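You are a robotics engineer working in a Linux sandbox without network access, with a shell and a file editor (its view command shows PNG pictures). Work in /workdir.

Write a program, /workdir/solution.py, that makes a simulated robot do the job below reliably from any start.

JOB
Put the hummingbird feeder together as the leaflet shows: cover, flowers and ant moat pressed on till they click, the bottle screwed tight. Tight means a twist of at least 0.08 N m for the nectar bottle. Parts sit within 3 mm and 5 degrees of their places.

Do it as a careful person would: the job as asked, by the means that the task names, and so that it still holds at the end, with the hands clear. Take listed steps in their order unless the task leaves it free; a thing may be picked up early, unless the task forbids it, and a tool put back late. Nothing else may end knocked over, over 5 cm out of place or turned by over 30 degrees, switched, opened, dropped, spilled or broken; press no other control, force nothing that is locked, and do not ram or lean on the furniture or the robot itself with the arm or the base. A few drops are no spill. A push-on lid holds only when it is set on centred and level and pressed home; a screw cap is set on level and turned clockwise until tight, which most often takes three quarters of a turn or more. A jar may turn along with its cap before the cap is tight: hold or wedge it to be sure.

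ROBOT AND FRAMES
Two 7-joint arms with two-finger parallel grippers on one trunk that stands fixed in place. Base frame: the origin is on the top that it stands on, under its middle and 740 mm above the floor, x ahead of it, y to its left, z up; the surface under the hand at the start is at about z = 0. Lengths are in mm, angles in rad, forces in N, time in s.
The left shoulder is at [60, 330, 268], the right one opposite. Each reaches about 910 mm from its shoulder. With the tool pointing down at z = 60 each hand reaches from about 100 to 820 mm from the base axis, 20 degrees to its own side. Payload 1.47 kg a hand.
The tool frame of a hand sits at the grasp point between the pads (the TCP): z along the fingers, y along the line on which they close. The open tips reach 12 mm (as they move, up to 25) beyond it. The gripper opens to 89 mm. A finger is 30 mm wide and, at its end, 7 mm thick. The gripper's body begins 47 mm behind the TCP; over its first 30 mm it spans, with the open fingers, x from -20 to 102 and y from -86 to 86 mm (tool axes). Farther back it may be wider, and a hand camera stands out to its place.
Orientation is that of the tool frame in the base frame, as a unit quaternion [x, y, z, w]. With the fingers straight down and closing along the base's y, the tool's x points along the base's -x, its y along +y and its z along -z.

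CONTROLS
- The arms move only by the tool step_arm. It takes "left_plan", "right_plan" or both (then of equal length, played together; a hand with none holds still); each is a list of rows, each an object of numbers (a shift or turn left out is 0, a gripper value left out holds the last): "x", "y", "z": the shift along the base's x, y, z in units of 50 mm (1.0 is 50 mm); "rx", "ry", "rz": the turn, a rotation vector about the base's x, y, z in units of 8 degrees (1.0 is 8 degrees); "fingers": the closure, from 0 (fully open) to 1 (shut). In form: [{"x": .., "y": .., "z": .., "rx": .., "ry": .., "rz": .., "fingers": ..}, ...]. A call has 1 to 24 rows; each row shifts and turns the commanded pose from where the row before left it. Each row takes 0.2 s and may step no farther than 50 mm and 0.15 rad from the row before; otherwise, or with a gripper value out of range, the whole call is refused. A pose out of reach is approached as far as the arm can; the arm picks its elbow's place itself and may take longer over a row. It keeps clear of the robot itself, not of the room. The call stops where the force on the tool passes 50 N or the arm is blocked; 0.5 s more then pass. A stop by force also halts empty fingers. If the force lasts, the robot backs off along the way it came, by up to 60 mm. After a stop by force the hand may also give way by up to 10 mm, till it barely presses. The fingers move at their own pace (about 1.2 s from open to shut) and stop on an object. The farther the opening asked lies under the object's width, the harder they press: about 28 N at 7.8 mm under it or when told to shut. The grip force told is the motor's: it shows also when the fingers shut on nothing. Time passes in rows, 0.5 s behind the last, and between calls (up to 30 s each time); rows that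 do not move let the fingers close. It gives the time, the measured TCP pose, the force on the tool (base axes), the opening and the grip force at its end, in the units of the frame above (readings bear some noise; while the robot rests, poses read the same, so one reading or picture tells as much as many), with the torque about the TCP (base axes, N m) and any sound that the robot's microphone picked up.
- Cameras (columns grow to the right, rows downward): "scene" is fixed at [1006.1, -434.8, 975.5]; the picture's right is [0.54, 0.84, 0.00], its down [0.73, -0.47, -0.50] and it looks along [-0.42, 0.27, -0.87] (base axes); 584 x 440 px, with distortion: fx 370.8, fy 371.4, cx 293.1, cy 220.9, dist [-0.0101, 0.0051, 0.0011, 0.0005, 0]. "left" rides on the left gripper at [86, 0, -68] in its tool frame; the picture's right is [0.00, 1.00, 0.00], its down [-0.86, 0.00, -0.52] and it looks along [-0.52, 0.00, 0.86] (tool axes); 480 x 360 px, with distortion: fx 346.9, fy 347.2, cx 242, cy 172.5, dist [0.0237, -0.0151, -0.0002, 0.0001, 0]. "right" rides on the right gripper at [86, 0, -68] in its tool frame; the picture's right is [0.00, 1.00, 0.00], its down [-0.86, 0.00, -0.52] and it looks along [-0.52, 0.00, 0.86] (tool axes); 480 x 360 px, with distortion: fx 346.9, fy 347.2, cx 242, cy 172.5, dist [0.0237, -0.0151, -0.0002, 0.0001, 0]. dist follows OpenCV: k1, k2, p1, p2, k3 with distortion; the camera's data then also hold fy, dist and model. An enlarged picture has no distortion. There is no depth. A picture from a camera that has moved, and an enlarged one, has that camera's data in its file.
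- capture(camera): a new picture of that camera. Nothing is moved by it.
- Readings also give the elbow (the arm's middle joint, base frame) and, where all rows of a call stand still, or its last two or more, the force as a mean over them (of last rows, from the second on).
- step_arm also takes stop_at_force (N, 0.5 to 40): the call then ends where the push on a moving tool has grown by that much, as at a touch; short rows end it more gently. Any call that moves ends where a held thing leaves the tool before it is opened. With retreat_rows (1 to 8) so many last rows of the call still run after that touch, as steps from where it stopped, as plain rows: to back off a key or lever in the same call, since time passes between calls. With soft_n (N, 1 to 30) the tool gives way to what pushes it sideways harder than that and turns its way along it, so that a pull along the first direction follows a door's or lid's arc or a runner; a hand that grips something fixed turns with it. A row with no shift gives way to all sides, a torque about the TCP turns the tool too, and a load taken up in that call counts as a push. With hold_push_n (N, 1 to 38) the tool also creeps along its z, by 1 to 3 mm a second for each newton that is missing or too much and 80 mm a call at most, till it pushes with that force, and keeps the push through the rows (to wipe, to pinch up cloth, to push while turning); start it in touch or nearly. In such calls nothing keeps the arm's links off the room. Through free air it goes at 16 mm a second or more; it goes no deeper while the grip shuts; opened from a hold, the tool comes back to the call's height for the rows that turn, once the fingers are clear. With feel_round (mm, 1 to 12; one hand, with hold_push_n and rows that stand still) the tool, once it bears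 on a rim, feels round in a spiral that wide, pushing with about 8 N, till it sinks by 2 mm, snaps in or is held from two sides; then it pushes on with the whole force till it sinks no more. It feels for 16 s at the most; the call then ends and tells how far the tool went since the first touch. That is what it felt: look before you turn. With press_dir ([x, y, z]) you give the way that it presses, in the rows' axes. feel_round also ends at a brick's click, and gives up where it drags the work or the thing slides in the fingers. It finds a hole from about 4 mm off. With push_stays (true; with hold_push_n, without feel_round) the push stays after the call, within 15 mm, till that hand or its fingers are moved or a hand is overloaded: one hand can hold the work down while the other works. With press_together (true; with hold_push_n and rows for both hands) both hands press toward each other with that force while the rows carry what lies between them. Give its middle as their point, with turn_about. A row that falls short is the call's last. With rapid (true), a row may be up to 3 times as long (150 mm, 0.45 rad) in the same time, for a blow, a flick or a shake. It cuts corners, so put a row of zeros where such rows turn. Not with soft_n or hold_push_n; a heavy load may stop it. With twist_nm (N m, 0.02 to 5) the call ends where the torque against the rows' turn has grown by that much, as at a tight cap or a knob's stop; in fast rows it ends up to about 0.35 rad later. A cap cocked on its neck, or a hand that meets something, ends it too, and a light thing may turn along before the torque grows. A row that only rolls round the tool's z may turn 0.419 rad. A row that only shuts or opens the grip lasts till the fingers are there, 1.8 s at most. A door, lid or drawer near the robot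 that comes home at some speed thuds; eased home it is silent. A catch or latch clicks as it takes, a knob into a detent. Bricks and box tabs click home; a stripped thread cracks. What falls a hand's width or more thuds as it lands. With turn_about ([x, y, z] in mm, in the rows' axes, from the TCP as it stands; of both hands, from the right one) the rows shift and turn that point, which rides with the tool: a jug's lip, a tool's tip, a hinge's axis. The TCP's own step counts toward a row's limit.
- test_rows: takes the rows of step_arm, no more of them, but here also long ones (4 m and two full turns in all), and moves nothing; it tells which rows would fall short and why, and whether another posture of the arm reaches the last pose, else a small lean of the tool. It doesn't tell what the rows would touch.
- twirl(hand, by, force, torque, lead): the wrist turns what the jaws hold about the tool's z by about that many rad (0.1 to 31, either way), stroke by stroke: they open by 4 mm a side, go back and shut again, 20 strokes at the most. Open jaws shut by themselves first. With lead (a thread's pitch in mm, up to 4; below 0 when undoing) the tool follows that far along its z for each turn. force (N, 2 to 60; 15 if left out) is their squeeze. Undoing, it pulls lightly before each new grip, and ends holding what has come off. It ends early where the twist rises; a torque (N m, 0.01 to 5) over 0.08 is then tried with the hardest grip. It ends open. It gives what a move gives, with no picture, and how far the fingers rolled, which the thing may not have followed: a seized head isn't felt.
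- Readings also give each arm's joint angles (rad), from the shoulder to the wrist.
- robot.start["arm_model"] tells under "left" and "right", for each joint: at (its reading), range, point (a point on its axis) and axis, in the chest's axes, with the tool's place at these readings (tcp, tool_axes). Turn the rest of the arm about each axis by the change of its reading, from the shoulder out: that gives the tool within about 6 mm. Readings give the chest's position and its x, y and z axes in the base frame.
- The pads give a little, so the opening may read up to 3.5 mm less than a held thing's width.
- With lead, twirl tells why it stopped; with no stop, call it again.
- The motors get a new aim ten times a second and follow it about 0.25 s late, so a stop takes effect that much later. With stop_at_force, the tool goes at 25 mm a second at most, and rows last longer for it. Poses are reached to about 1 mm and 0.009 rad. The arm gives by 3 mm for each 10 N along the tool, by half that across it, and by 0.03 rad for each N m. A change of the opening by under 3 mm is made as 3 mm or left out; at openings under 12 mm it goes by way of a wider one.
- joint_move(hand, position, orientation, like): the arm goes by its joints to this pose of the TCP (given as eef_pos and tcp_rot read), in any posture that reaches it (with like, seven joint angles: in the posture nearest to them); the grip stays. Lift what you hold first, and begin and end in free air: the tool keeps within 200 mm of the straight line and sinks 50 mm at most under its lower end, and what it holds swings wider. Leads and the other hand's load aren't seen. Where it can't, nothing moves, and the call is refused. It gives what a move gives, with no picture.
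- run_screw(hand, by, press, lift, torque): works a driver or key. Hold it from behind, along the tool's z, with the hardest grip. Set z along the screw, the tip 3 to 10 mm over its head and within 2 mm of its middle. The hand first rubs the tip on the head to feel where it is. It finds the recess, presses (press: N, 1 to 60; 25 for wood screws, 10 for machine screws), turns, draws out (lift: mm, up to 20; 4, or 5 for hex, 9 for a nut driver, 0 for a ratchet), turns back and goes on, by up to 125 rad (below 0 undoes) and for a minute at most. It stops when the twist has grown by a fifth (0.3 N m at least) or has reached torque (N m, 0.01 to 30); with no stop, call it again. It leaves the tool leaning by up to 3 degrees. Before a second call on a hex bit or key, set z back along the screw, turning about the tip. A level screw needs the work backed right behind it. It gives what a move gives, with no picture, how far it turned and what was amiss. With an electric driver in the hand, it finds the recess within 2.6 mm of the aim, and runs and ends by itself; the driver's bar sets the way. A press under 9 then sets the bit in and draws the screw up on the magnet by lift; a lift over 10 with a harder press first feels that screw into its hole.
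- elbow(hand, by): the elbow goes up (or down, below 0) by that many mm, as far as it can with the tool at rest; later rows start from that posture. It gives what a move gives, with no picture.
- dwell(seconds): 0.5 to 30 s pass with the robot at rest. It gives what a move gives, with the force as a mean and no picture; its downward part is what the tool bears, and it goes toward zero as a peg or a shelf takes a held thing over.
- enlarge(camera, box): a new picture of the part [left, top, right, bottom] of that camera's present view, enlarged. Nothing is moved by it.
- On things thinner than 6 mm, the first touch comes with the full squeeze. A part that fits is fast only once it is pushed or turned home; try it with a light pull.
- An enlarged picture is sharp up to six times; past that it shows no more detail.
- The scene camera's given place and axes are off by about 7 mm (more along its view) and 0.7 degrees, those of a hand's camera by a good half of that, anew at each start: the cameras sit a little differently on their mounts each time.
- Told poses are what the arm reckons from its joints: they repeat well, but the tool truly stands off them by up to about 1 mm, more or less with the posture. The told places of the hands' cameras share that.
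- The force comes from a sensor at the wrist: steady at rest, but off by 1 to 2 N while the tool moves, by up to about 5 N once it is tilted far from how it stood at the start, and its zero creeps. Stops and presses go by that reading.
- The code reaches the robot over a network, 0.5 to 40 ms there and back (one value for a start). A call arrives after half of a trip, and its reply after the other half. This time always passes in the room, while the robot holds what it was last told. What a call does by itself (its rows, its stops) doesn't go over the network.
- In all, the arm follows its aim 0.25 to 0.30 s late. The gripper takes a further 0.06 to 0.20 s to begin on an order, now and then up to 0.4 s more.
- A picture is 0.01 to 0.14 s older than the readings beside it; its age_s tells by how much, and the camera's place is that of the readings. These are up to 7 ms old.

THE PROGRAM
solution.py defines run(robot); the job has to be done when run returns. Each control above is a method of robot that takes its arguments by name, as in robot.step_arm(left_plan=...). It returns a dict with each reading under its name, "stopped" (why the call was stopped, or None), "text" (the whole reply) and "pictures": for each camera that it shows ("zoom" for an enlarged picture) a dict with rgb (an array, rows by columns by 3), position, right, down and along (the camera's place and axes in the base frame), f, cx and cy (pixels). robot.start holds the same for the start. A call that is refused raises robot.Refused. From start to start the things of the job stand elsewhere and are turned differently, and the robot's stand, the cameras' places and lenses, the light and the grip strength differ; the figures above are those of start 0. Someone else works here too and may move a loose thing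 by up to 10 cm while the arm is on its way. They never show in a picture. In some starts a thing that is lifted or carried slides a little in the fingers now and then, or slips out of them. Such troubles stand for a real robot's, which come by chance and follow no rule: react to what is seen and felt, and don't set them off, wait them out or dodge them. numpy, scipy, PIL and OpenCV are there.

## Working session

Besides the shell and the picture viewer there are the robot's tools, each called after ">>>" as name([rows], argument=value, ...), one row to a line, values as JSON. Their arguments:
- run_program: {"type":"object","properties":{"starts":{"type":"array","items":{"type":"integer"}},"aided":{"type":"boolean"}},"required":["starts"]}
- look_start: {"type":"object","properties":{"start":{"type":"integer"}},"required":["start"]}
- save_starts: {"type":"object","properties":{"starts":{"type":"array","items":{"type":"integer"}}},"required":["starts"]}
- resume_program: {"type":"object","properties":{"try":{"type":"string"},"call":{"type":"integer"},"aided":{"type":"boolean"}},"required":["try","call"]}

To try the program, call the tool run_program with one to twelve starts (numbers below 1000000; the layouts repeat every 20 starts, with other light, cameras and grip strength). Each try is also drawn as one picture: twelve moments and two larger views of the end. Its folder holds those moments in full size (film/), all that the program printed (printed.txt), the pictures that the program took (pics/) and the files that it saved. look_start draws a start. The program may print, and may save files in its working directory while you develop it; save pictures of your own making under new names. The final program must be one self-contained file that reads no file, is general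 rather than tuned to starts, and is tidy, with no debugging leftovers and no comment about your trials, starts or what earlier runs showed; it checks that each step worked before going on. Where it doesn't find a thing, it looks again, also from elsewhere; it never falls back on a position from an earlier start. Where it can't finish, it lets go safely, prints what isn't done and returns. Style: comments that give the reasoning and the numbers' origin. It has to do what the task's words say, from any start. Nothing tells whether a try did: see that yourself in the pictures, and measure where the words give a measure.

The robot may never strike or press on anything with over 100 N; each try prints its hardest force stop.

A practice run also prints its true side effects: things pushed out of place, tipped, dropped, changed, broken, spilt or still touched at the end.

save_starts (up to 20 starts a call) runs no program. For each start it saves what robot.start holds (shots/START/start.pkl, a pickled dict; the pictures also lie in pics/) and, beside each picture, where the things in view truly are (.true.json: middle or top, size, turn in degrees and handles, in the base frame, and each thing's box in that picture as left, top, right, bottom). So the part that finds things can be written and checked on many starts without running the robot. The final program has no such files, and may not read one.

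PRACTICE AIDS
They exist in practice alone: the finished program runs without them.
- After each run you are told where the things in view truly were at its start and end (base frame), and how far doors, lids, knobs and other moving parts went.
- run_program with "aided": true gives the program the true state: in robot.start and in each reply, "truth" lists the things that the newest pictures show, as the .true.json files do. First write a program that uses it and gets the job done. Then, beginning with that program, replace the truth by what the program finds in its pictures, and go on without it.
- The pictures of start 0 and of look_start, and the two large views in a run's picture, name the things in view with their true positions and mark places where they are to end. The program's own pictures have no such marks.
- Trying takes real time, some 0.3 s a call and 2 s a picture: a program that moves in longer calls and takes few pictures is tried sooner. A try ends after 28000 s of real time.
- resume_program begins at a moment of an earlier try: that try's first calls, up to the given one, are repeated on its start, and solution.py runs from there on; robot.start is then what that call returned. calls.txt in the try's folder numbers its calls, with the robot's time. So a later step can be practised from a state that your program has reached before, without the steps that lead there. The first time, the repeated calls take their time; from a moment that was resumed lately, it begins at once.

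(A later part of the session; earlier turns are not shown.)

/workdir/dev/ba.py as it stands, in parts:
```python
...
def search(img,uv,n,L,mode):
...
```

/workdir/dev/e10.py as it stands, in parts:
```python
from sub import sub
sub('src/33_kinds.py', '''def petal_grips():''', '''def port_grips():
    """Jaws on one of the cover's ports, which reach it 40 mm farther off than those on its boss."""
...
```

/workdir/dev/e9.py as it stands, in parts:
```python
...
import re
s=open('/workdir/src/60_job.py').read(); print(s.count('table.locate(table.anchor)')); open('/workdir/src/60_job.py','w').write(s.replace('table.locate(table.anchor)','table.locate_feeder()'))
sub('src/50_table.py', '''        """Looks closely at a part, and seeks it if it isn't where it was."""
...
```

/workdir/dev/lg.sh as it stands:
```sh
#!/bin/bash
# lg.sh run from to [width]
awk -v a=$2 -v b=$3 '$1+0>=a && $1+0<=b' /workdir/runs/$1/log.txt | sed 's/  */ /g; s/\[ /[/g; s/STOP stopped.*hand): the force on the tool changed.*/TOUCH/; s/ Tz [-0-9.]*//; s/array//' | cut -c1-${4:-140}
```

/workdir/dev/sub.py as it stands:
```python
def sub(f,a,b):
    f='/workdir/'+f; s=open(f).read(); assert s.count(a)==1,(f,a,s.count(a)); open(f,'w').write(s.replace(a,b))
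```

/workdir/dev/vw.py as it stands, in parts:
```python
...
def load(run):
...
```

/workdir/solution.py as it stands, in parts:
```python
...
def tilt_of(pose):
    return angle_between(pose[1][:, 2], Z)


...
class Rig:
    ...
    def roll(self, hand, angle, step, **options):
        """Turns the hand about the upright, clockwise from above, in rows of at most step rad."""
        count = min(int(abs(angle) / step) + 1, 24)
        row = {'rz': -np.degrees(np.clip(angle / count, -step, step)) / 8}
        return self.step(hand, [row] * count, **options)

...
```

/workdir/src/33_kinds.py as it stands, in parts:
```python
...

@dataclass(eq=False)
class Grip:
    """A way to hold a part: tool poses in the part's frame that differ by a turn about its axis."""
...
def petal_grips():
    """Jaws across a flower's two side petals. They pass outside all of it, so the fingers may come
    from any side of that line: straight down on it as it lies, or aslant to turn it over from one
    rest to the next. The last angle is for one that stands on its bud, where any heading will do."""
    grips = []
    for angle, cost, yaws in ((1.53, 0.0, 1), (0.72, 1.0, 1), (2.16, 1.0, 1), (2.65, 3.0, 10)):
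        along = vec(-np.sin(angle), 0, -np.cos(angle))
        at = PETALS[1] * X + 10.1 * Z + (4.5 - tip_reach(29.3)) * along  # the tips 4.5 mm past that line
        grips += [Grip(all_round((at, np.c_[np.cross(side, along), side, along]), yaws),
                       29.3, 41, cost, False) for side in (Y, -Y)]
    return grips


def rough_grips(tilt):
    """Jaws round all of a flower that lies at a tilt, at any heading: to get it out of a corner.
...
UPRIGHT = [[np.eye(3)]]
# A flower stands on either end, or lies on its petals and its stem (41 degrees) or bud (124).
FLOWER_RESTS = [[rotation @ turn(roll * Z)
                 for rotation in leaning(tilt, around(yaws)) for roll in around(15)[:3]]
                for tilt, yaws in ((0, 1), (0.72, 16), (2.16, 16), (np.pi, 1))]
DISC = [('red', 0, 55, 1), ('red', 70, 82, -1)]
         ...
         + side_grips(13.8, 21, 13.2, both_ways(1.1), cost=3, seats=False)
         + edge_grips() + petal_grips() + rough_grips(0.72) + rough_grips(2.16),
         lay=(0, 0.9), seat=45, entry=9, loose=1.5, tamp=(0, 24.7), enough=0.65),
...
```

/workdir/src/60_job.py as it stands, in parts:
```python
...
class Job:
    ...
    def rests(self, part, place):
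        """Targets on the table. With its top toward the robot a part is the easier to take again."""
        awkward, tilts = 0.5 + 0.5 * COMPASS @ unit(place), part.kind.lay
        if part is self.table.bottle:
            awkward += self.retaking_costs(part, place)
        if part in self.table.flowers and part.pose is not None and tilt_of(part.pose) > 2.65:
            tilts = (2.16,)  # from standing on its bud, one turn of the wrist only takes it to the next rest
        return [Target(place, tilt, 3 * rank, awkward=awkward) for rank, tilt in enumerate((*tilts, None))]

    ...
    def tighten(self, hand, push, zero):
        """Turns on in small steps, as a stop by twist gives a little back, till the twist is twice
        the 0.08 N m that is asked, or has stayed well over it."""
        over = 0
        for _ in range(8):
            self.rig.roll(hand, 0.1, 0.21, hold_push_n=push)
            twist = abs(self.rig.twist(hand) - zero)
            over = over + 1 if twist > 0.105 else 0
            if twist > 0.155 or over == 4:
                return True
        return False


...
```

View /workdir/v/ends.png

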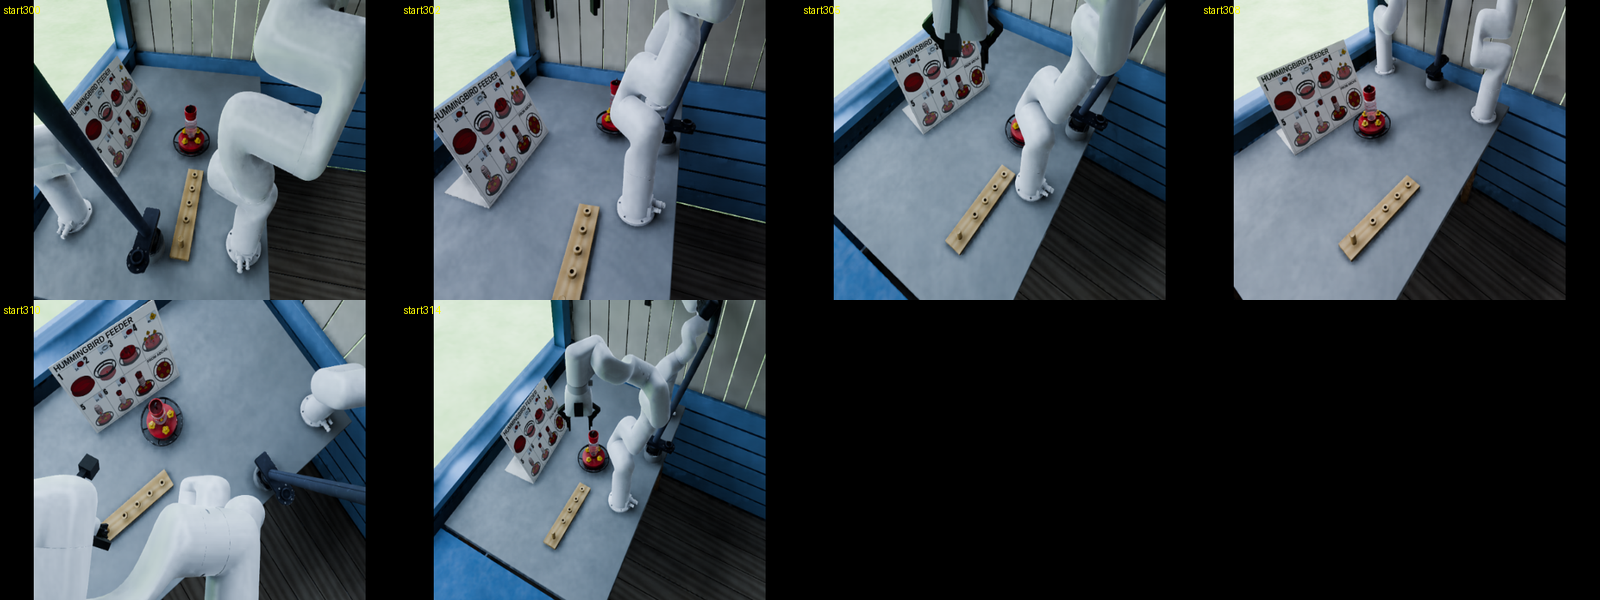

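```bash
cd /workdir; grep -E "tighten|screw|come_above" runs/038_start306/log.txt | sed 's/  */ /g; s/\[ /[/g' | cut -c1-190 | (head -4; echo ...; tail -16); echo; grep -n "REFUSED" runs/038_start311/log.txt | cut -c1-260 | awk 'NR<4 || NR>42'; bash dev/lg.sh 038_start311 85 140 170 | grep -v REFUSED
```

```text
408.4 #341 fingers<release<screw_in l [342.3 242.9 128.2] tilt 60 F [-0.2 -0.8 0.7] Tz 0.06 w 72.0 q7 -0.53 
409.5 #342 line<release<screw_in l [341.7 316.7 171.1] tilt 60 F [0. -0.7 0.6] Tz 0.04 w 72.0 q7 -0.58 
410.3 #343 fingers<come_above<screw l [341.9 316.2 171. ] tilt 59 F [-0.1 -0.9 0.6] Tz 0.06 w 72.0 q7 -0.58 
414.3 #347 line<come_above<screw l [342.8 234.9 206. ] tilt 0 F [-0.1 0.1 0.2] Tz -0.02 w 72.0 q7 -0.60 
...

64: 74.6 REFUSED joint_move joint_move<leg<reach it found no way there; nothing moved
66: 75.9 REFUSED joint_move joint_move<leg<leg it found no way there; nothing moved
68: 76.9 REFUSED joint_move joint_move<leg<leg it found no way there; nothing moved
139:132.6 REFUSED joint_move joint_move<leg<leg it found no way there; nothing moved
141:133.6 REFUSED joint_move joint_move<leg<leg it found no way there; nothing moved
 86.0 #77 joint_move<leg<reach r [131.3 102.6 88. ] tilt 11 F [0.2 -0.2 0.3] w 49.7 q7 -0.72 
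 87.7 #78 joint_move<leg<leg r [73.1 130.6 90.8] tilt 6 F [0.2 -0.1 0.4] w 49.7 q7 0.10 
 89.0 #79 joint_move<leg<leg r [45.2 140.7 92.5] tilt 3 F [0.1 -0.4 0.6] w 49.7 q7 0.52 
 90.0 #80 joint_move<leg<leg r [31.2 144.7 93.6] tilt 1 F [0. 0.1 0.4] w 49.7 q7 0.72 
 92.6 #81 joint_move<leg<reach r [201.7 7.7 140.3] tilt 3 F [0.3 0.1 0.6] w 49.7 q7 0.56 
 94.5 #82 joint_move<leg<leg r [124.4 90.2 125.1] tilt 1 F [0. -0.2 0.2] w 49.7 q7 -0.45 
 95.8 #83 joint_move<leg<leg r [73.7 123. 111.6] tilt 0 F [0.3 -0.5 0.5] w 49.7 q7 -0.93 
 96.9 #84 joint_move<leg<leg r [45.1 136.6 103.1] tilt 0 F [0.5 -0.4 0.5] w 49.7 q7 -1.18 
 97.9 #85 joint_move<leg<leg r [31.7 143.4 99.1] tilt 0 F [0.4 -0.3 0.6] w 49.7 q7 -1.32 
101.0 #86 joint_move<leg<reach r [202.2 7.7 140.2] tilt 3 F [-0.3 -0.2 0.6] w 49.7 q7 0.56 
102.4 #87 joint_move<leg<leg r [125. 90.6 125.4] tilt 1 F [0.5 -0.2 -0.1] w 49.7 q7 1.13 
103.5 #88 joint_move<leg<leg r [72.6 123.7 112.3] tilt 1 F [0.2 0.2 0.2] w 49.7 q7 1.41 
104.5 #89 joint_move<leg<leg r [45.5 137.8 103.6] tilt 1 F [0.5 -0.7 0.6] w 49.7 q7 1.56 
108.4 #90 joint_move<leg<reach r [46. 136.5 103. ] tilt 0 F [-0.2 0. 0.1] w 49.7 q7 -1.17 
109.8 #91 joint_move<leg<leg r [32. 143.3 98.5] tilt 0 F [0.5 0. 0.2] w 49.7 q7 -1.69 
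113.2 #92 joint_move<leg<reach r [202.6 7.3 140. ] tilt 3 F [0.1 0. -0.1] w 49.7 q7 0.55 
115.1 #93 joint_move<leg<leg r [125.5 89.7 125.3] tilt 1 F [0.3 -0.1 0.4] w 49.7 q7 0.73 
116.1 #94 joint_move<leg<leg r [73.6 122.7 111.8] tilt 1 F [0. -0.1 0.8] w 49.7 q7 0.83 
117.1 #95 joint_move<leg<leg r [44.9 136.3 103.2] tilt 1 F [-0.2 -0.5 0.5] w 49.7 q7 0.88 
121.3 #96 joint_move<leg<reach r [-3.9 128.3 82.6] tilt 3 F [0.2 -0.2 0. ] w 49.7 q7 -1.47 
122.2 #97 joint_move<leg<leg r [6.8 138.9 87.8] tilt 2 F [0. -0.1 0.5] w 49.7 q7 -1.45 
123.0 #98 joint_move<leg<leg r [9.7 141.7 89.1] tilt 1 F [-0.3 0. 0.6] w 49.7 q7 -1.45 
126.5 #99 joint_move<leg<reach r [4.9 136. 86.6] tilt 2 F [0.1 0.1 0.6] w 49.7 q7 0.87 
127.7 #100 joint_move<leg<leg r [10.7 142.2 89.9] tilt 1 F [0.3 -0.3 0.5] w 49.7 q7 1.27 
131.1 #101 joint_move<leg<reach r [1.5 133.1 84.9] tilt 3 F [0.1 -0.1 0.2] w 49.7 q7 -0.93 
132.6 #102 joint_move<leg<leg r [8.9 141.6 89.4] tilt 1 F [0.2 -0.2 0.5] w 49.7 q7 -1.57 
133.6 #103 joint_move<leg<leg r [11.4 143.5 90. ] tilt 1 F [-0.1 -0.1 0.4] w 49.7 q7 -1.73 
133.6 PRINT the cover: the right hand finds no way there
135.6 #104 feel<recover<persist r [11.4 143.3 125.5] tilt 1 F [0.3 -0.3 0. ] w 49.7 q7 -1.73 right hand out of reach, approached as far as the arm can: row 2 (row 2: the 
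136.6 #105 joint_move<leg<reach r [-11.2 132.2 150.9] tilt 1 F [0.3 -0.1 0.8] w 49.7 q7 -1.95 
136.6 SEE identify cover v31 [16.7 147.7 15. ] tilt 0.0 low -0.0 share 0.97 err [-1.3 -0.3 0. ] tilt 0 
136.6 PLAN cover ('right', 'grip 1', ([423.2, 134. , 30. ]), 0.0, True) cpu 0.2
138.2 #107 fingers<pick<bring r [-11.1 132.4 150.8] tilt 1 F [0.3 -0.1 0.6] w 49.7 q7 -1.95 
```

```bash
cd /workdir; awk '$1+0>=414 && $1+0<=466' runs/038_start306/log.txt | sed 's/  */ /g; s/\[ /[/g' | cut -c1-200 | tail -22; cat dev/sum.sh
```

```text
428.7 #351 roll<screw<screw_in l [347.2 234.1 142.8] tilt 0 F [1.3 -0.7 14.8] Tz 0.01 w 53.2 q7 1.77 15 
429.6 #352 push<screw<screw_in l [344. 235. 142.8] tilt 0 F [1.1 -0.1 3. ] Tz -0.01 w 53.2 q7 1.77 1.5 
431.2 #353 fingers<screw<screw_in l [342.1 235.4 141.6] tilt 0 F [-0.1 0.1 0.1] Tz -0.02 w 72.0 q7 1.77 
434.1 #354 roll<screw<screw_in l [342.6 235.2 141.4] tilt 0 F [0.1 0.3 0.2] Tz -0.01 w 72.0 q7 -2.39 
436.0 #355 fingers<screw<screw_in l [342.7 235.5 141.5] tilt 0 F [-0.1 0.2 0.4] Tz -0.02 w 53.6 q7 -2.39 
444.6 #356 roll<screw<screw_in l [345.5 233.9 138.1] tilt 0 F [-2.6 0.5 16.7] Tz 0.01 w 53.6 q7 2.08 15 
445.6 #357 push<screw<screw_in l [343.6 235. 138.3] tilt 0 F [1.2 -0.2 2.6] Tz 0.0 w 53.6 q7 2.08 1.5 
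446.7 #358 fingers<screw<screw_in l [342. 235.5 137.3] tilt 0 F [-0.1 0.1 0.2] Tz -0.02 w 72.4 q7 2.07 
449.9 #359 roll<screw<screw_in l [342.4 235.2 136.9] tilt 0 F [-0.1 0.1 0.2] Tz -0.02 w 72.4 q7 -2.39 
451.8 #360 fingers<screw<screw_in l [342.5 235.2 137.2] tilt 0 F [0.1 0.2 0.4] Tz -0.02 w 54.0 q7 -2.39 
456.4 #361 roll<screw<screw_in l [344.9 234.8 135.6] tilt 0 F [-0.8 0.7 1.6] Tz -0.01 w 54.0 q7 -0.07 15 STOP stopped in row 13 (left hand): the torque grew by the amount asked; the commanded pose is 
457.1 #362 roll<tighten<screw l [346.4 234.3 135.7] tilt 0 F [-1.4 0.2 10.2] Tz 0.09 w 54.0 q7 0.02 15 
457.9 #363 roll<tighten<screw l [347.3 234.5 135.4] tilt 1 F [-3.5 1.2 14.9] Tz 0.1 w 54.0 q7 0.11 15 
458.6 #364 roll<tighten<screw l [347.5 234.2 135.3] tilt 1 F [-1.8 1.8 14.3] Tz 0.11 w 54.0 q7 0.20 15 
459.4 #365 roll<tighten<screw l [348.1 233.8 135.3] tilt 1 F [-1. 1.8 13.7] Tz 0.1 w 54.0 q7 0.29 15 
460.4 #366 push<screw<screw_in l [346. 234.3 135.5] tilt 1 F [1.1 0.3 2.1] Tz 0.02 w 54.0 q7 0.29 1.5 
461.5 #367 fingers<screw<screw_in l [344.7 234.8 134.2] tilt 1 F [-0.2 0.1 0. ] Tz -0.01 w 71.6 q7 0.29 
462.7 #368 line<shift<screw l [344.6 235.3 204.2] tilt 1 F [-0.2 0.3 -0.1] Tz -0.02 w 71.6 q7 0.29 
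463.7 #369 joint_move<leg<reach l [344.1 235.1 244.2] tilt 1 F [0. 0. 0.3] Tz -0.02 w 71.6 q7 0.29 
465.1 #370 joint_move<leg<reach l [410.2 459.3 136.9] tilt 1 F [-0.1 0.1 -0.1] Tz -0.03 w 71.6 q7 0.24 
465.1 SEE identify moat v93 [392.1 458.2 27.8] tilt 0.0 low -0.2 share 0.99 err [0.1 -0.8 -0.2] tilt 0 
465.1 PLAN moat ('left', 'grip 0', array([342.9, 235.2, 152. ]), 0.0, True) cpu 0.1
#!/bin/bash
# sum.sh prefix
cd /workdir; for d in runs/$1_*; do echo "${d#runs/} snaps $(grep -o 'snap' $d/log.txt | wc -l) pops $(grep -o '\bpop\b' $d/log.txt | wc -l) thud $(grep -o 'thud' $d/log.txt | wc -l) refused $(grep -c REFUSED $d/log.txt) low $(grep -c ' LOW' $d/log.txt) tamp $(grep -c 'come_above<tamp' $d/log.txt) $(grep tighten $d/log.txt | tail -1 | grep -o 'Tz [-0-9.]*') $(tail -1 $d/log.txt)"; done
```

```bash
cd /workdir; export PYTHONPATH=dev:$PYTHONPATH; cat > /tmp/a.py <<'E'
import glob,re,pickle
rows=[]
for d in sorted(glob.glob('runs/03[0-9]_*')):
    try: L=open(d+'/log.txt').read().split('\n')
    except: continue
    T=[i for i,l in enumerate(L) if 'tighten<' in l]
    if not T: continue
    tz=lambda l: float(re.search(r'Tz (-?[0-9.]+)',l).group(1))
    z=[l for l in L[:T[0]] if 'feel<screw' in l]
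    zero=tz(z[-1])
    free=[tz(l)-zero for l in L[:T[0]] if 'roll<screw' in l and l.rstrip().endswith(('15','21'))]
    rows.append((round(tz(L[T[-1]])-zero,2),d[5:],[round(tz(L[i])-zero,2) for i in T],[round(f,2) for f in free][-2:],float(L[T[0]].split()[0])))
rows.sort()
print(len(rows))
for r in rows[:14]: print(r)
import collections; print(sorted(collections.Counter(r[0] for r in rows).items()), collections.Counter(len(r[2]) for r in rows))
from vw import load
for r in rows[:6]:
    V,F=load(r[1]); 
    a=[v for v in V.values() if v['t']<r[4]]; b=[v for v in V.values() if v['t']>r[4]]
    g=lambda vs:[(round(v['t']),t['name'][:12],t.get('turn',t.get('turned',t.get('yaw')))) for v in vs for t in v['truth'] if 'cover' in t['name'] or 'bottle' in t['name']]
    print(r[1],g(a)[-2:],g(b)[:2])
print(a[-1]['truth'][0])
E
python /tmp/a.py
```

```text
74
(0.12, '038_start306', [0.11, 0.12, 0.13, 0.12], [0.03, 0.03], 457.1)
(0.15, '038_start317', [0.11, 0.13, 0.14, 0.15], [0.02, 0.01], 511.8)
(0.16, '030_start32', [0.02, 0.03, 0.01, 0.03, 0.02, 0.03, 0.03, 0.02, 0.13, 0.16], [0.03], 361.4)
(0.16, '030_start44', [0.1, 0.13, 0.16], [0.03, 0.02], 338.6)
(0.16, '032_start60', [0.11, 0.09, 0.14, 0.16], [0.01, 0.01], 448.7)
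(0.16, '034_start80', [0.08, 0.12, 0.12, 0.16], [0.02, 0.01], 331.4)
(0.16, '038_start309', [0.11, 0.13, 0.16], [-0.02, 0.01], 442.5)
(0.16, '038_start311', [0.16], [0.01, 0.02], 484.3)
(0.17, '030_start42', [0.12, 0.12, 0.17], [0.01, 0.0], 454.8)
(0.17, '030_start49', [0.14, 0.13, 0.17], [0.02, 0.03], 352.0)
(0.17, '030_start56', [0.11, 0.14, 0.17], [0.02, 0.02], 370.6)
(0.17, '031_start47', [0.13, 0.17], [0.02, 0.03], 301.0)
(0.17, '031_start57', [0.12, 0.14, 0.17], [0.01, 0.01], 346.0)
(0.17, '031_start58', [0.12, 0.13, 0.12, 0.17], [-0.02, 0.02], 347.6)
[(0.12, 1), (0.15, 1), (0.16, 6), (0.17, 12), (0.18, 12), (0.19, 21), (0.2, 5), (0.21, 9), (0.22, 3), (0.23, 1), (0.24, 3)] Counter({4: 30, 3: 19, 5: 15, 2: 5, 10: 2, 1: 1, 11: 1, 12: 1})
038_start306 [(413, 'feeder cover', -179.0), (413, 'nectar bottl', 78.0)] [(465, 'feeder cover', 171.0), (465, 'nectar bottl', 69.0)]
038_start317 [(470, 'feeder cover', -45.0), (470, 'nectar bottl', 56.0)] [(520, 'feeder cover', -59.0), (520, 'nectar bottl', 42.0)]
030_start32 [(328, 'feeder cover', 114.0), (328, 'nectar bottl', -125.0)] [(385, 'feeder cover', 112.0), (385, 'nectar bottl', -120.0)]
030_start44 [(295, 'feeder cover', -67.0), (295, 'nectar bottl', 79.0)] [(346, 'feeder cover', -77.0), (346, 'nectar bottl', 75.0)]
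032_start60 [(406, 'feeder cover', 20.0), (406, 'nectar bottl', 15.0)] [(458, 'feeder cover', 12.0), (458, 'nectar bottl', 7.0)]
034_start80 [(289, 'feeder cover', 23.0), (289, 'nectar bottl', 15.0)] [(340, 'feeder cover', 17.0), (340, 'nectar bottl', 9.0)]
{'name': 'feeder basin', 'centre': [434.0, -122.0, 20.0], 'size': [132.0, 132.0, 40.0], 'yaw': -154.0, 'tilt': 0, 'foot_top_z': [0.0, 40.0]}
```

```bash
cd /workdir; export PYTHONPATH=dev:$PYTHONPATH; cat > /tmp/a.py <<'E'
import glob,re,pickle
rows=[]
for d in sorted(glob.glob('runs/03[0-9]_*')):
    try: L=open(d+'/log.txt').read().split('\n')
    except: continue
    T=[i for i,l in enumerate(L) if 'tighten<' in l]
    if not T: continue
    tz=lambda l: float(re.search(r'Tz (-?[0-9.]+)',l).group(1))
    z=[l for l in L[:T[0]] if 'feel<screw' in l]
    zero=tz(z[-1]); t0=float(z[-1].split()[0]); t1=float(L[T[-1]].split()[0])
    V=[]
    with open(d+'/views.pkl','rb') as f:
        while True:
            try: k,x=pickle.load(f)
            except Exception: break
            if k=='view': V.append((x['t'],x['truth']))
    def rel(tr):
        g={('c' if 'cover' in t['name'] else 'b'):t for t in tr if 'cover' in t['name'] or 'bottle' in t['name']}
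        return (g['b']['yaw']-g['c']['yaw'],g['c']['yaw'],g['b']['centre'][2]) if len(g)==2 else None
    a=[rel(tr) for t,tr in V if t<t0 and rel(tr)]; b=[rel(tr) for t,tr in V if t>t1 and rel(tr)]
    if not a or not b: continue
    w=lambda x:(x+180)%360-180
    rows.append((720-w(b[0][0]-a[-1][0]),d[5:],'feeder',w(b[0][1]-a[-1][1]),'z',a[-1][2],b[0][2],[round(tz(L[i])-zero,2) for i in T][-6:]))
rows.sort()
for r in rows[:22]+rows[-6:]: print(*r)
import collections; print(sorted(collections.Counter(r[0] for r in rows).items()))
E
python /tmp/a.py
```

```text
713.0 030_start32 feeder -2.0 z 113.0 105.0 [0.02, 0.03, 0.03, 0.02, 0.13, 0.16]
713.0 038_start311 feeder -2.0 z 113.0 105.0 [0.16]
714.0 030_start44 feeder -10.0 z 113.0 105.0 [0.1, 0.13, 0.16]
716.0 031_start47 feeder -5.0 z 113.0 105.0 [0.13, 0.17]
718.0 038_start309 feeder -9.0 z 113.0 105.0 [0.11, 0.13, 0.16]
719.0 031_start46 feeder -15.0 z 113.0 105.0 [0.09, 0.1, 0.13, 0.14, 0.19]
719.0 031_start50 feeder -6.0 z 113.0 105.0 [0.1, 0.14, 0.13, 0.18]
719.0 031_start58 feeder -12.0 z 113.0 105.0 [0.12, 0.13, 0.12, 0.17]
719.0 032_start62 feeder -2.0 z 113.0 105.0 [0.1, 0.14, 0.19]
719.0 034_start83 feeder -10.0 z 113.0 105.0 [0.1, 0.08, 0.15, 0.18]
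719.0 034_start86 feeder -6.0 z 113.0 105.0 [0.02, 0.02, 0.01, 0.03, 0.15, 0.2]
719.0 034_start89 feeder -9.0 z 113.0 105.0 [0.08, 0.11, 0.13, 0.19]
719.0 034_start92 feeder -9.0 z 113.0 105.0 [0.09, 0.13, 0.14, 0.18]
719.0 034_start96 feeder -7.0 z 113.0 105.0 [0.12, 0.12, 0.13, 0.2]
719.0 035_start1010 feeder -6.0 z 113.0 105.0 [0.03, 0.03, 0.02, 0.11, 0.14, 0.17]
719.0 035_start1016 feeder -17.0 z 113.0 105.0 [0.09, 0.11, 0.1, 0.14, 0.19]
719.0 035_start1019 feeder -8.0 z 113.0 105.0 [0.14, 0.15, 0.24]
719.0 038_start303 feeder -14.0 z 113.0 105.0 [0.08, 0.1, 0.14, 0.15, 0.21]
719.0 038_start306 feeder -10.0 z 113.0 105.0 [0.11, 0.12, 0.13, 0.12]
719.0 039_start302 feeder -10.0 z 113.0 105.0 [0.11, 0.13, 0.13, 0.19]
719.0 039_start308 feeder -3.0 z 113.0 105.0 [0.08, 0.1, 0.14, 0.18]
719.0 039_start310 feeder -8.0 z 113.0 105.0 [0.13, 0.1, 0.14, 0.22]
721.0 032_start51 feeder -7.0 z 113.0 105.0 [0.11, 0.13, 0.15, 0.19]
721.0 032_start61 feeder -15.0 z 113.0 105.0 [0.06, 0.11, 0.1, 0.15, 0.21]
721.0 034_start84 feeder -8.0 z 113.0 105.0 [0.09, 0.13, 0.12, 0.19]
721.0 034_start85 feeder -8.0 z 113.0 105.0 [0.09, 0.15, 0.21]
721.0 035_start1011 feeder -7.0 z 113.0 105.0 [0.09, 0.12, 0.14, 0.17]
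721.0 038_start301 feeder -6.0 z 113.0 105.0 [0.13, 0.13, 0.15, 0.18]
[(713.0, 2), (714.0, 1), (716.0, 1), (718.0, 1), (719.0, 18), (720.0, 42), (721.0, 9)]
```

```bash
cd /workdir; export PYTHONPATH=dev:$PYTHONPATH; grep -n "twist\|hold_push" runs/036_start119/calls.txt | tail -3 | cut -c1-300; cat runs/036_start119/printed.txt; sed -n 1,200p src/36_find.py; sed -n 237,258p src/36_find.py
```

```text
the flowers: the fingers met something on their way to the flower
the flowers: the flower is not in the fingers as it should be
The feeder is assembled.


# ---------------------------------------------------------------- finding things on the table

REACHED = (-330, -930), (1030, 930)  # the corners of all that the arms can get at
CELL = 20.0  # the grid on which unknown tall things are mapped


def stereo_points(first, second):
    """Points in the room from two views side by side, wherever both show the same marking."""
    right = unit(second.at - first.at)
    along = unit(first.axes[:, 2] - first.axes[:, 2] @ right * right)
    span, focal = 96, first.focal[0]  # 96 px of disparity reach as near as 220 mm
    columns, rows = np.meshgrid(np.arange(-span, first.size[0]), np.arange(first.size[1]))
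    rays = (along + (columns[..., None] - first.middle[0]) / focal * right
            + (rows[..., None] - first.middle[1]) / focal * np.cross(along, right))
    greys = [view.sample(view.logs.mean(-1), view.project(view.at + 500 * rays))
             for view in (first, second)]
    matcher = cv2.StereoSGBM_create(0, span, 7, 200, 1200, 1, 0, 15, 80, 1)
    shift = matcher.compute(*(np.clip((grey - 2.4) * 80, 0, 255).astype('u1') for grey in greys)) / 16
    # The matcher also fills in plain surfaces. Only marks whose slopes agree in both views are kept.
    slopes = [cv2.Sobel(grey, cv2.CV_32F, 1, 0) / 8 for grey in
              (greys[0], first.sample(greys[1], np.dstack([columns + span - shift, rows])))]
    both, one, two = (cv2.blur(a * b, (7, 7)) for a, b in (slopes, slopes[:1] * 2, slopes[1:] * 2))
    good = (shift > 5) & (np.abs(slopes[0]) > 0.03) & (both > 0.9 * np.sqrt(np.abs(one * two)))
    points = first.at + rays[good] * focal * length(second.at - first.at) / shift[good, None]
    return points[first.shows(points, 6) & second.shows(points, 6)]


def leaflet_corners(points):
    """The corners of the sloping plane that holds most of the tall points, from the table up. Planes
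    through random triples are tried; 7 mm is the stereo's scatter, 300 mm about the card's size."""
    points = points[:: max(1, len(points) // 4000)]
    random, best = np.random.default_rng(0), np.zeros(len(points), bool)
    for _ in range(300 if len(points) > 300 else 0):
        first = points[random.integers(len(points))]
        near = np.linalg.norm(points - first, axis=1) < 300
        normal = unit(np.cross(*(random.choice(points[near], 2) - first)))
        on_it = near & (np.abs((points - first) @ normal) < 7)
        if 0.25 < abs(normal[2]) < 0.93 and on_it.sum() > best.sum() and points[on_it, 2].std() > 15:
            best = on_it
    if not best.any():
        return None
    for _ in range(2):
        middle = points[best].mean(0)
        normal = np.linalg.svd(points[best] - middle, full_matrices=False)[2][2]
        best = (np.abs((points - middle) @ normal) < 8) & (np.linalg.norm(points - middle, axis=1) < 300)
    across = unit(np.cross(Z, normal))
    up = np.cross(normal, across)
    # The print ends about 12 mm short of the card's edges.
    left, right = np.percentile((points[best] - middle) @ across, (0.5, 99.5)) + (-15, 15)
    top = np.percentile((points[best] - middle) @ up, 99.5) + 20
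    return np.array([middle + a * across + b * up for a, b in
                     ((left, -middle[2] / up[2]), (right, -middle[2] / up[2]), (right, top), (left, top))])


def leaflet_columns(corners):
    """Columns under the card and under its stand, which reaches 25 mm past the upper edge."""
    across, up = corners[1] - corners[0], corners[3] - corners[0]
    wide, deep, radius = length(across), length(up[:2]), 14
    return np.array([(*(corners[0] + across * a / wide + up * b / deep)[:2], radius,
                      up[2] * min(b + 6, deep) / deep)
                     for a in np.linspace(radius - 3, wide - radius + 3, int(wide / 18))
                     for b in np.arange(radius - 3, deep + 25 - radius / 2, 16)])


def cell_columns(points):
    """Columns over the cells that hold many points and have such neighbours: no chance matches."""
    cells, which, counts = np.unique(np.round(points[:, :2] / CELL), axis=0, return_inverse=True,
                                     return_counts=True)
    columns = np.array([(*cells[i] * CELL, CELL * 0.7, np.sort(points[which.ravel() == i, 2])[-6] + 10)
                        for i in np.flatnonzero(counts >= 15)]).reshape(-1, 4)
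    alike = (np.abs(columns[:, None] - columns) < (1.5 * CELL, 1.5 * CELL, 1, 90)).all(-1)
    return columns[alike.sum(1) >= 3]


def tall_things(pairs):
    """The leaflet's corners, if it was seen, and columns for it and for all else that is tall."""
    points = np.vstack([stereo_points(*pair) for pair in pairs])
    within = ((points[:, :2] > REACHED[0]) & (points[:, :2] < REACHED[1])).all(1)
    points = points[within & (points[:, 2] > TALL)]
    robot = np.vstack([MAST_BALLS] + [pairs[0][0].balls[hand][:5] for hand in HANDS])
    points = points[ball_gaps(points[:, None], 0, robot) > 45]
    corners = leaflet_corners(points)
    if corners is None:
        return None, cell_columns(points)
    card = leaflet_columns(corners)
    rest = cell_columns(points)
    beside = np.linalg.norm(rest[:, None, :2] - card[:, :2], axis=-1).min(1, initial=99) > 2 * CELL
    return corners, np.vstack([card, rest[beside]])


def dark_lines(dark):
    """Of a map of darkness with pixels of about 4 mm, what is narrow: not the floor or a shadow."""
    return np.minimum(cv2.morphologyEx(dark, cv2.MORPH_TOPHAT, np.ones((11, 11), 'u1')) / 0.1, 1)


class TopView:
    """Views straightened onto a plane at about the parts' height and blended into one map."""

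    STEP = 4.0

    def __init__(self, views, leaflet, low, high, height=18.0):
        x, y = np.meshgrid(*(np.arange(a, b, self.STEP) for a, b in zip(low, high)))
        self.points = np.dstack([x, y, np.full(x.shape, height)])
        self.views, self.weights, self.maps = views, [], {}
        for view in views:
            printed = np.zeros(view.rgb.shape[:2], 'u1')
            if leaflet is not None:
                # The leaflet's pictures show the same parts. Only what is before the camera is drawn.
                steps = np.linspace(0, 1, 30)[:, None]
                rim = np.vstack([a + steps * (b - a) for a, b in zip(leaflet, np.roll(leaflet, 1, 0))])
                if (view.depth(rim) > 30).sum() > 3:
                    fill(printed, view.project(rim[view.depth(rim) > 30]))
            seen = view.shows(self.points) & (view.sample(printed, view.project(self.points)) == 0)
            nearness = 500 / np.linalg.norm(self.points - view.at, axis=-1)  # the nearest view prevails
            self.weights.append((seen * nearness ** 4).astype('f4'))
        self.seen = (sum(self.weights) > 0.05 * min(np.max(self.weights), 1)).astype('f4')

    def blend(self, colour):
        """The map of one colour. For the pale ones, overexposed pixels have little say."""
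        if colour not in self.maps:
            total, weights = 0, 1e-9
            for view, weight in zip(self.views, self.weights):
                pixels = view.project(self.points)
                if colour in ('pink', 'wood'):
                    weight = weight * view.sample(view.unbleached, pixels)
                total = total + weight * view.sample(view.colour(colour), pixels)
                weights = weights + weight
            image = (total / weights * self.seen).astype('f4')
            self.maps[colour] = dark_lines(image) if colour == 'dark' else image
        return self.maps[colour]

    def vouch_for(self, place, radius):
        """Lets the surroundings of a place count as table, whatever their colour."""
        near = np.linalg.norm((self.points - place)[..., :2], axis=-1) < radius
        self.maps['grey'] = np.maximum(self.blend('grey'), near * self.seen)

    def band(self, image, inner, outer, least_seen, half=0.0, angle=0.0):
        """Round each place, the mean of an image between two distances from a line 2 half long.
        Where less than the least share of that band was seen, the unseen counts as zero."""
        count = int((half + outer) / self.STEP)
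        steps = np.arange(-count, count + 1) * self.STEP
        u, v = turn(-angle * Z)[:2, :2] @ np.reshape(np.meshgrid(steps, steps), (2, -1))
        distance = np.hypot(np.maximum(np.abs(u) - half, 0), v).reshape(len(steps), -1)
        kernel = ((distance >= inner) & (distance <= outer)).astype('f4')
        total, seen = (cv2.filter2D(each, -1, kernel / kernel.sum(), borderType=cv2.BORDER_CONSTANT)
                       for each in (image, self.seen))
        return total / np.maximum(seen, least_seen)

    def places(self, bands, half=0.0):
        """The spots (score, place, angle) that best match a pattern of bands (colour, inner and
        outer radius, weight), best first. Only those with grey round them are on this table."""
        angles = around(2 + 2 * int(half / 4))[:1 + int(half / 4)]
        scores = np.array([
            sum(weight * self.band(self.blend(colour), inner, outer, 0.6 if weight > 0 else 0.2, half, angle)
                for colour, inner, outer, weight in bands) for angle in angles])
        size = bands[0][2]
        grey = self.band(self.blend('grey'), size + 15, size + 60, 0.33)
        best = scores.max(0) * np.clip(grey / 0.45, 0, 1)  # half of it may be other parts or the floor
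        spots = []
        while best.max() > 0.12 and len(spots) < 8:
            at = np.unravel_index(best.argmax(), best.shape)
            spots.append((float(best[at]), self.points[at], angles[scores[(slice(None), *at)].argmax()]))
            best[np.linalg.norm(self.points - self.points[at], axis=-1) < 2 * size + half] = 0
        return spots


def silhouette_guesses(shape, rests, view, near, within):
    """Slides the shape's silhouette in each resting pose over the picture, up to within mm from a
    place. Returns the poses where they cover most of the colour and least else, best first. For speed
    the picture is shrunk till the shape is 48 px across."""
    shrink = min(1.0, 48 / (shape.size * view.pixels_per_mm(near)))
    colour, hidden = (cv2.resize(image, None, fx=shrink, fy=shrink, interpolation=cv2.INTER_AREA)
                      for image in (view.colour(shape.colour), view.robot_mask))
    colour = dark_lines(colour) if shape.colour == 'dark' else colour
    gain = np.where(hidden, -0.1, colour - 0.5).astype('f4')
    pixel, slide, half = view.project(near), int(within * view.pixels_per_mm(near) * shrink) + 1, 34
    corner = np.round(pixel * shrink) - half - slide
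    window = cv2.warpAffine(gain, np.c_[np.eye(2), -corner], (2 * (half + slide) + 1,) * 2,
                            borderValue=-0.2)
    guesses = []
    for rest in rests:
        height = shape.middle(rest)[2]
        at = view.ground(pixel, height) - rest[1] @ shape.centre
        stamp = np.zeros((2 * half + 1,) * 2, 'u1')
        for piece in shape.screens:
            fill(stamp, (view.project(at + piece @ rest[1].T) - pixel) * shrink + half)
        scores = cv2.matchTemplate(window, stamp.astype('f4'), cv2.TM_CCORR)
        _, score, _, best = cv2.minMaxLoc(scores)
        centre = view.ground((corner + best + half + 0.5) / shrink - 0.5, height)
        guesses.append((score, (centre - rest[1] @ shape.centre, rest[1])))
    return [pose for _, pose in sorted(guesses, key=lambda guess: -guess[0])]


def tilt_of(pose):
    return angle_between(pose[1][:, 2], Z)


def lying(pose):
    pads = (tip_reach(view.width) - 10) * Z
    # It can turn about the line on which the jaws close. Held by a thin wall, it can also droop.
    turns = [turn(by * axis) for by in both_ways(0.15, 0.35) for axis in [Y] + [X] * (view.width < 12)]
    slides = [(5 * way, np.eye(3)) for way in (0 * X, X, -X, Z, -Z)]
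    slides += [(pads - rotation @ pads, rotation) for rotation in turns]
    slack = 4, 1, 4, 0.03, 0.15, 0.05

    def likelihood(found):
        return found[1] - min(length(shape.middle(found[0]) - shape.middle(guess)), 10) / 100

    slid = max((fitted(compose(slide, guess), slack, (8, 5, 3, 2, 1.2)) for slide in slides), key=likelihood)
    return slid if slid[1] > max(firm[1] + 0.07, 0.83) else firm


def outline_points(shape, pose, view):
    return pose[0] + contour(shape, pose, view, 4)[0] @ pose[1].T


def shown_share(shape, pose, view):
    return view.shows(outline_points(shape, pose, view)).mean()
```

```bash
cd /workdir; export PYTHONPATH=dev:$PYTHONPATH; cat > /tmp/e.py <<'E'
from sub import sub
sub('src/33_kinds.py','''@dataclass(eq=False)
class Grip:''','''# A flower stands on either end, or lies at these tilts on its petals and its stem or its bud.
BY_STEM, BY_BUD = 0.72, 2.16


@dataclass(eq=False)
class Grip:''')
sub('src/33_kinds.py','''    from any side of that line: straight down on it as it lies, or aslant to turn it over from one
    rest to the next. The last angle is for one that stands on its bud, where any heading will do."""
    grips = []
    for angle, cost, yaws in ((1.53, 0.0, 1), (0.72, 1.0, 1), (2.16, 1.0, 1), (2.65, 3.0, 10)):
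''','''    from any side of that line: straight down on it as it lies, or midway between two of its rests to
    turn it over. The last angle is for one that stands upside down, where any heading will do."""
    grips = []
    for angle, cost, yaws in ((1.53, 0.0, 1), (BY_STEM, 1.0, 1), (BY_BUD, 1.0, 1), (2.65, 3.0, 10)):
''')
sub('src/33_kinds.py','''# A flower stands on either end, or lies on its petals and its stem (41 degrees) or bud (124).
''','')
sub('src/33_kinds.py','((0, 1), (0.72, 16), (2.16, 16), (np.pi, 1))','((0, 1), (BY_STEM, 16), (BY_BUD, 16), (np.pi, 1))')
sub('src/33_kinds.py','rough_grips(0.72) + rough_grips(2.16)','rough_grips(BY_STEM) + rough_grips(BY_BUD)')
sub('src/60_job.py','''        if part in self.table.flowers and part.pose is not None and tilt_of(part.pose) > 2.65:
            tilts = (2.16,)  # from standing on its bud, one turn of the wrist only takes it to the next rest
''','''        if part in self.table.flowers and part.pose is not None and tilt_of(part.pose) > BY_BUD + 0.5:
            tilts = (BY_BUD,)  # from upside down, one turn of the wrist only takes it to the next rest
''')
sub('src/60_job.py','''        """Turns on in small steps, as a stop by twist gives a little back, till the twist is twice
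        the 0.08 N m that is asked, or has stayed well over it."""
        over = 0
        for _ in range(8):
            self.rig.roll(hand, 0.1, 0.21, hold_push_n=push)
            twist = abs(self.rig.twist(hand) - zero)
            over = over + 1 if twist > 0.105 else 0
            if twist > 0.155 or over == 4:
                return True
        return False
''','''        """Turns on in steps of 6 degrees, as a stop by twist gives a little back. The thread's last 12
        degrees take about 0.13 N m. So the bottle is at its stop when the twist is half as much again,
        or has stayed well over the 0.08 N m that is asked for four steps. Meanwhile the push grows, to
        keep the feeder from turning along, but stays under the 23 N at which the jaws slide."""
        over = 0
        for _ in range(8):
            self.rig.roll(hand, 0.1, 0.21, hold_push_n=min(push + 1.5 * over, 21))
            twist = abs(self.rig.twist(hand) - zero)
            over = over + 1 if twist > 0.105 else 0
            if twist > 0.195 or over == 4:
                print(f'The bottle is tight at {twist:.2f} N m.')
                return True
        return False
''')
E
python /tmp/e.py; ./build.sh; awk 'length>110' solution.py; python -m pyflakes solution.py 2>&1 | head; grep -n -i -E "start [0-9]|trial|earlier run|debug|TODO" solution.py; bash dev/fall.sh 6 | sed 's/.*moa/moa/' | cut -c1-120 | sort | uniq -c
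```

```text
python3.13: No module named pyflakes
238:    arrived, todo = np.zeros(len(joints), bool), np.arange(len(joints))
240:        origins, links = chain(hand, joints[todo])
242:        error = np.c_[(positions[todo] - at) / 300, 0.5 * np.cross(rot, rotations[todo], axis=1).sum(2)]
243:        done = (np.abs(error).max(1) < 2e-4) & ((rot * rotations[todo]).sum((1, 2)) > 2.9)
244:        arrived[todo[done]] = True
250:        todo, step = todo[~done], step[~done]
251:        if not len(todo):
253:        joints[np.ix_(todo, moving)] += step
     13 moa>l0 OK
      2 moa>l23 OK
      4 moa>r0 OK
      1 moa>r23 OK
```

```bash
cd /workdir; cp solution.py dev/final_040.py; rm -rf dev/src_040; cp -r src dev/src_040; md5sum solution.py
```

```text
82b7dbb35d9b236aabb8a8ab5d9ed183  solution.py
```

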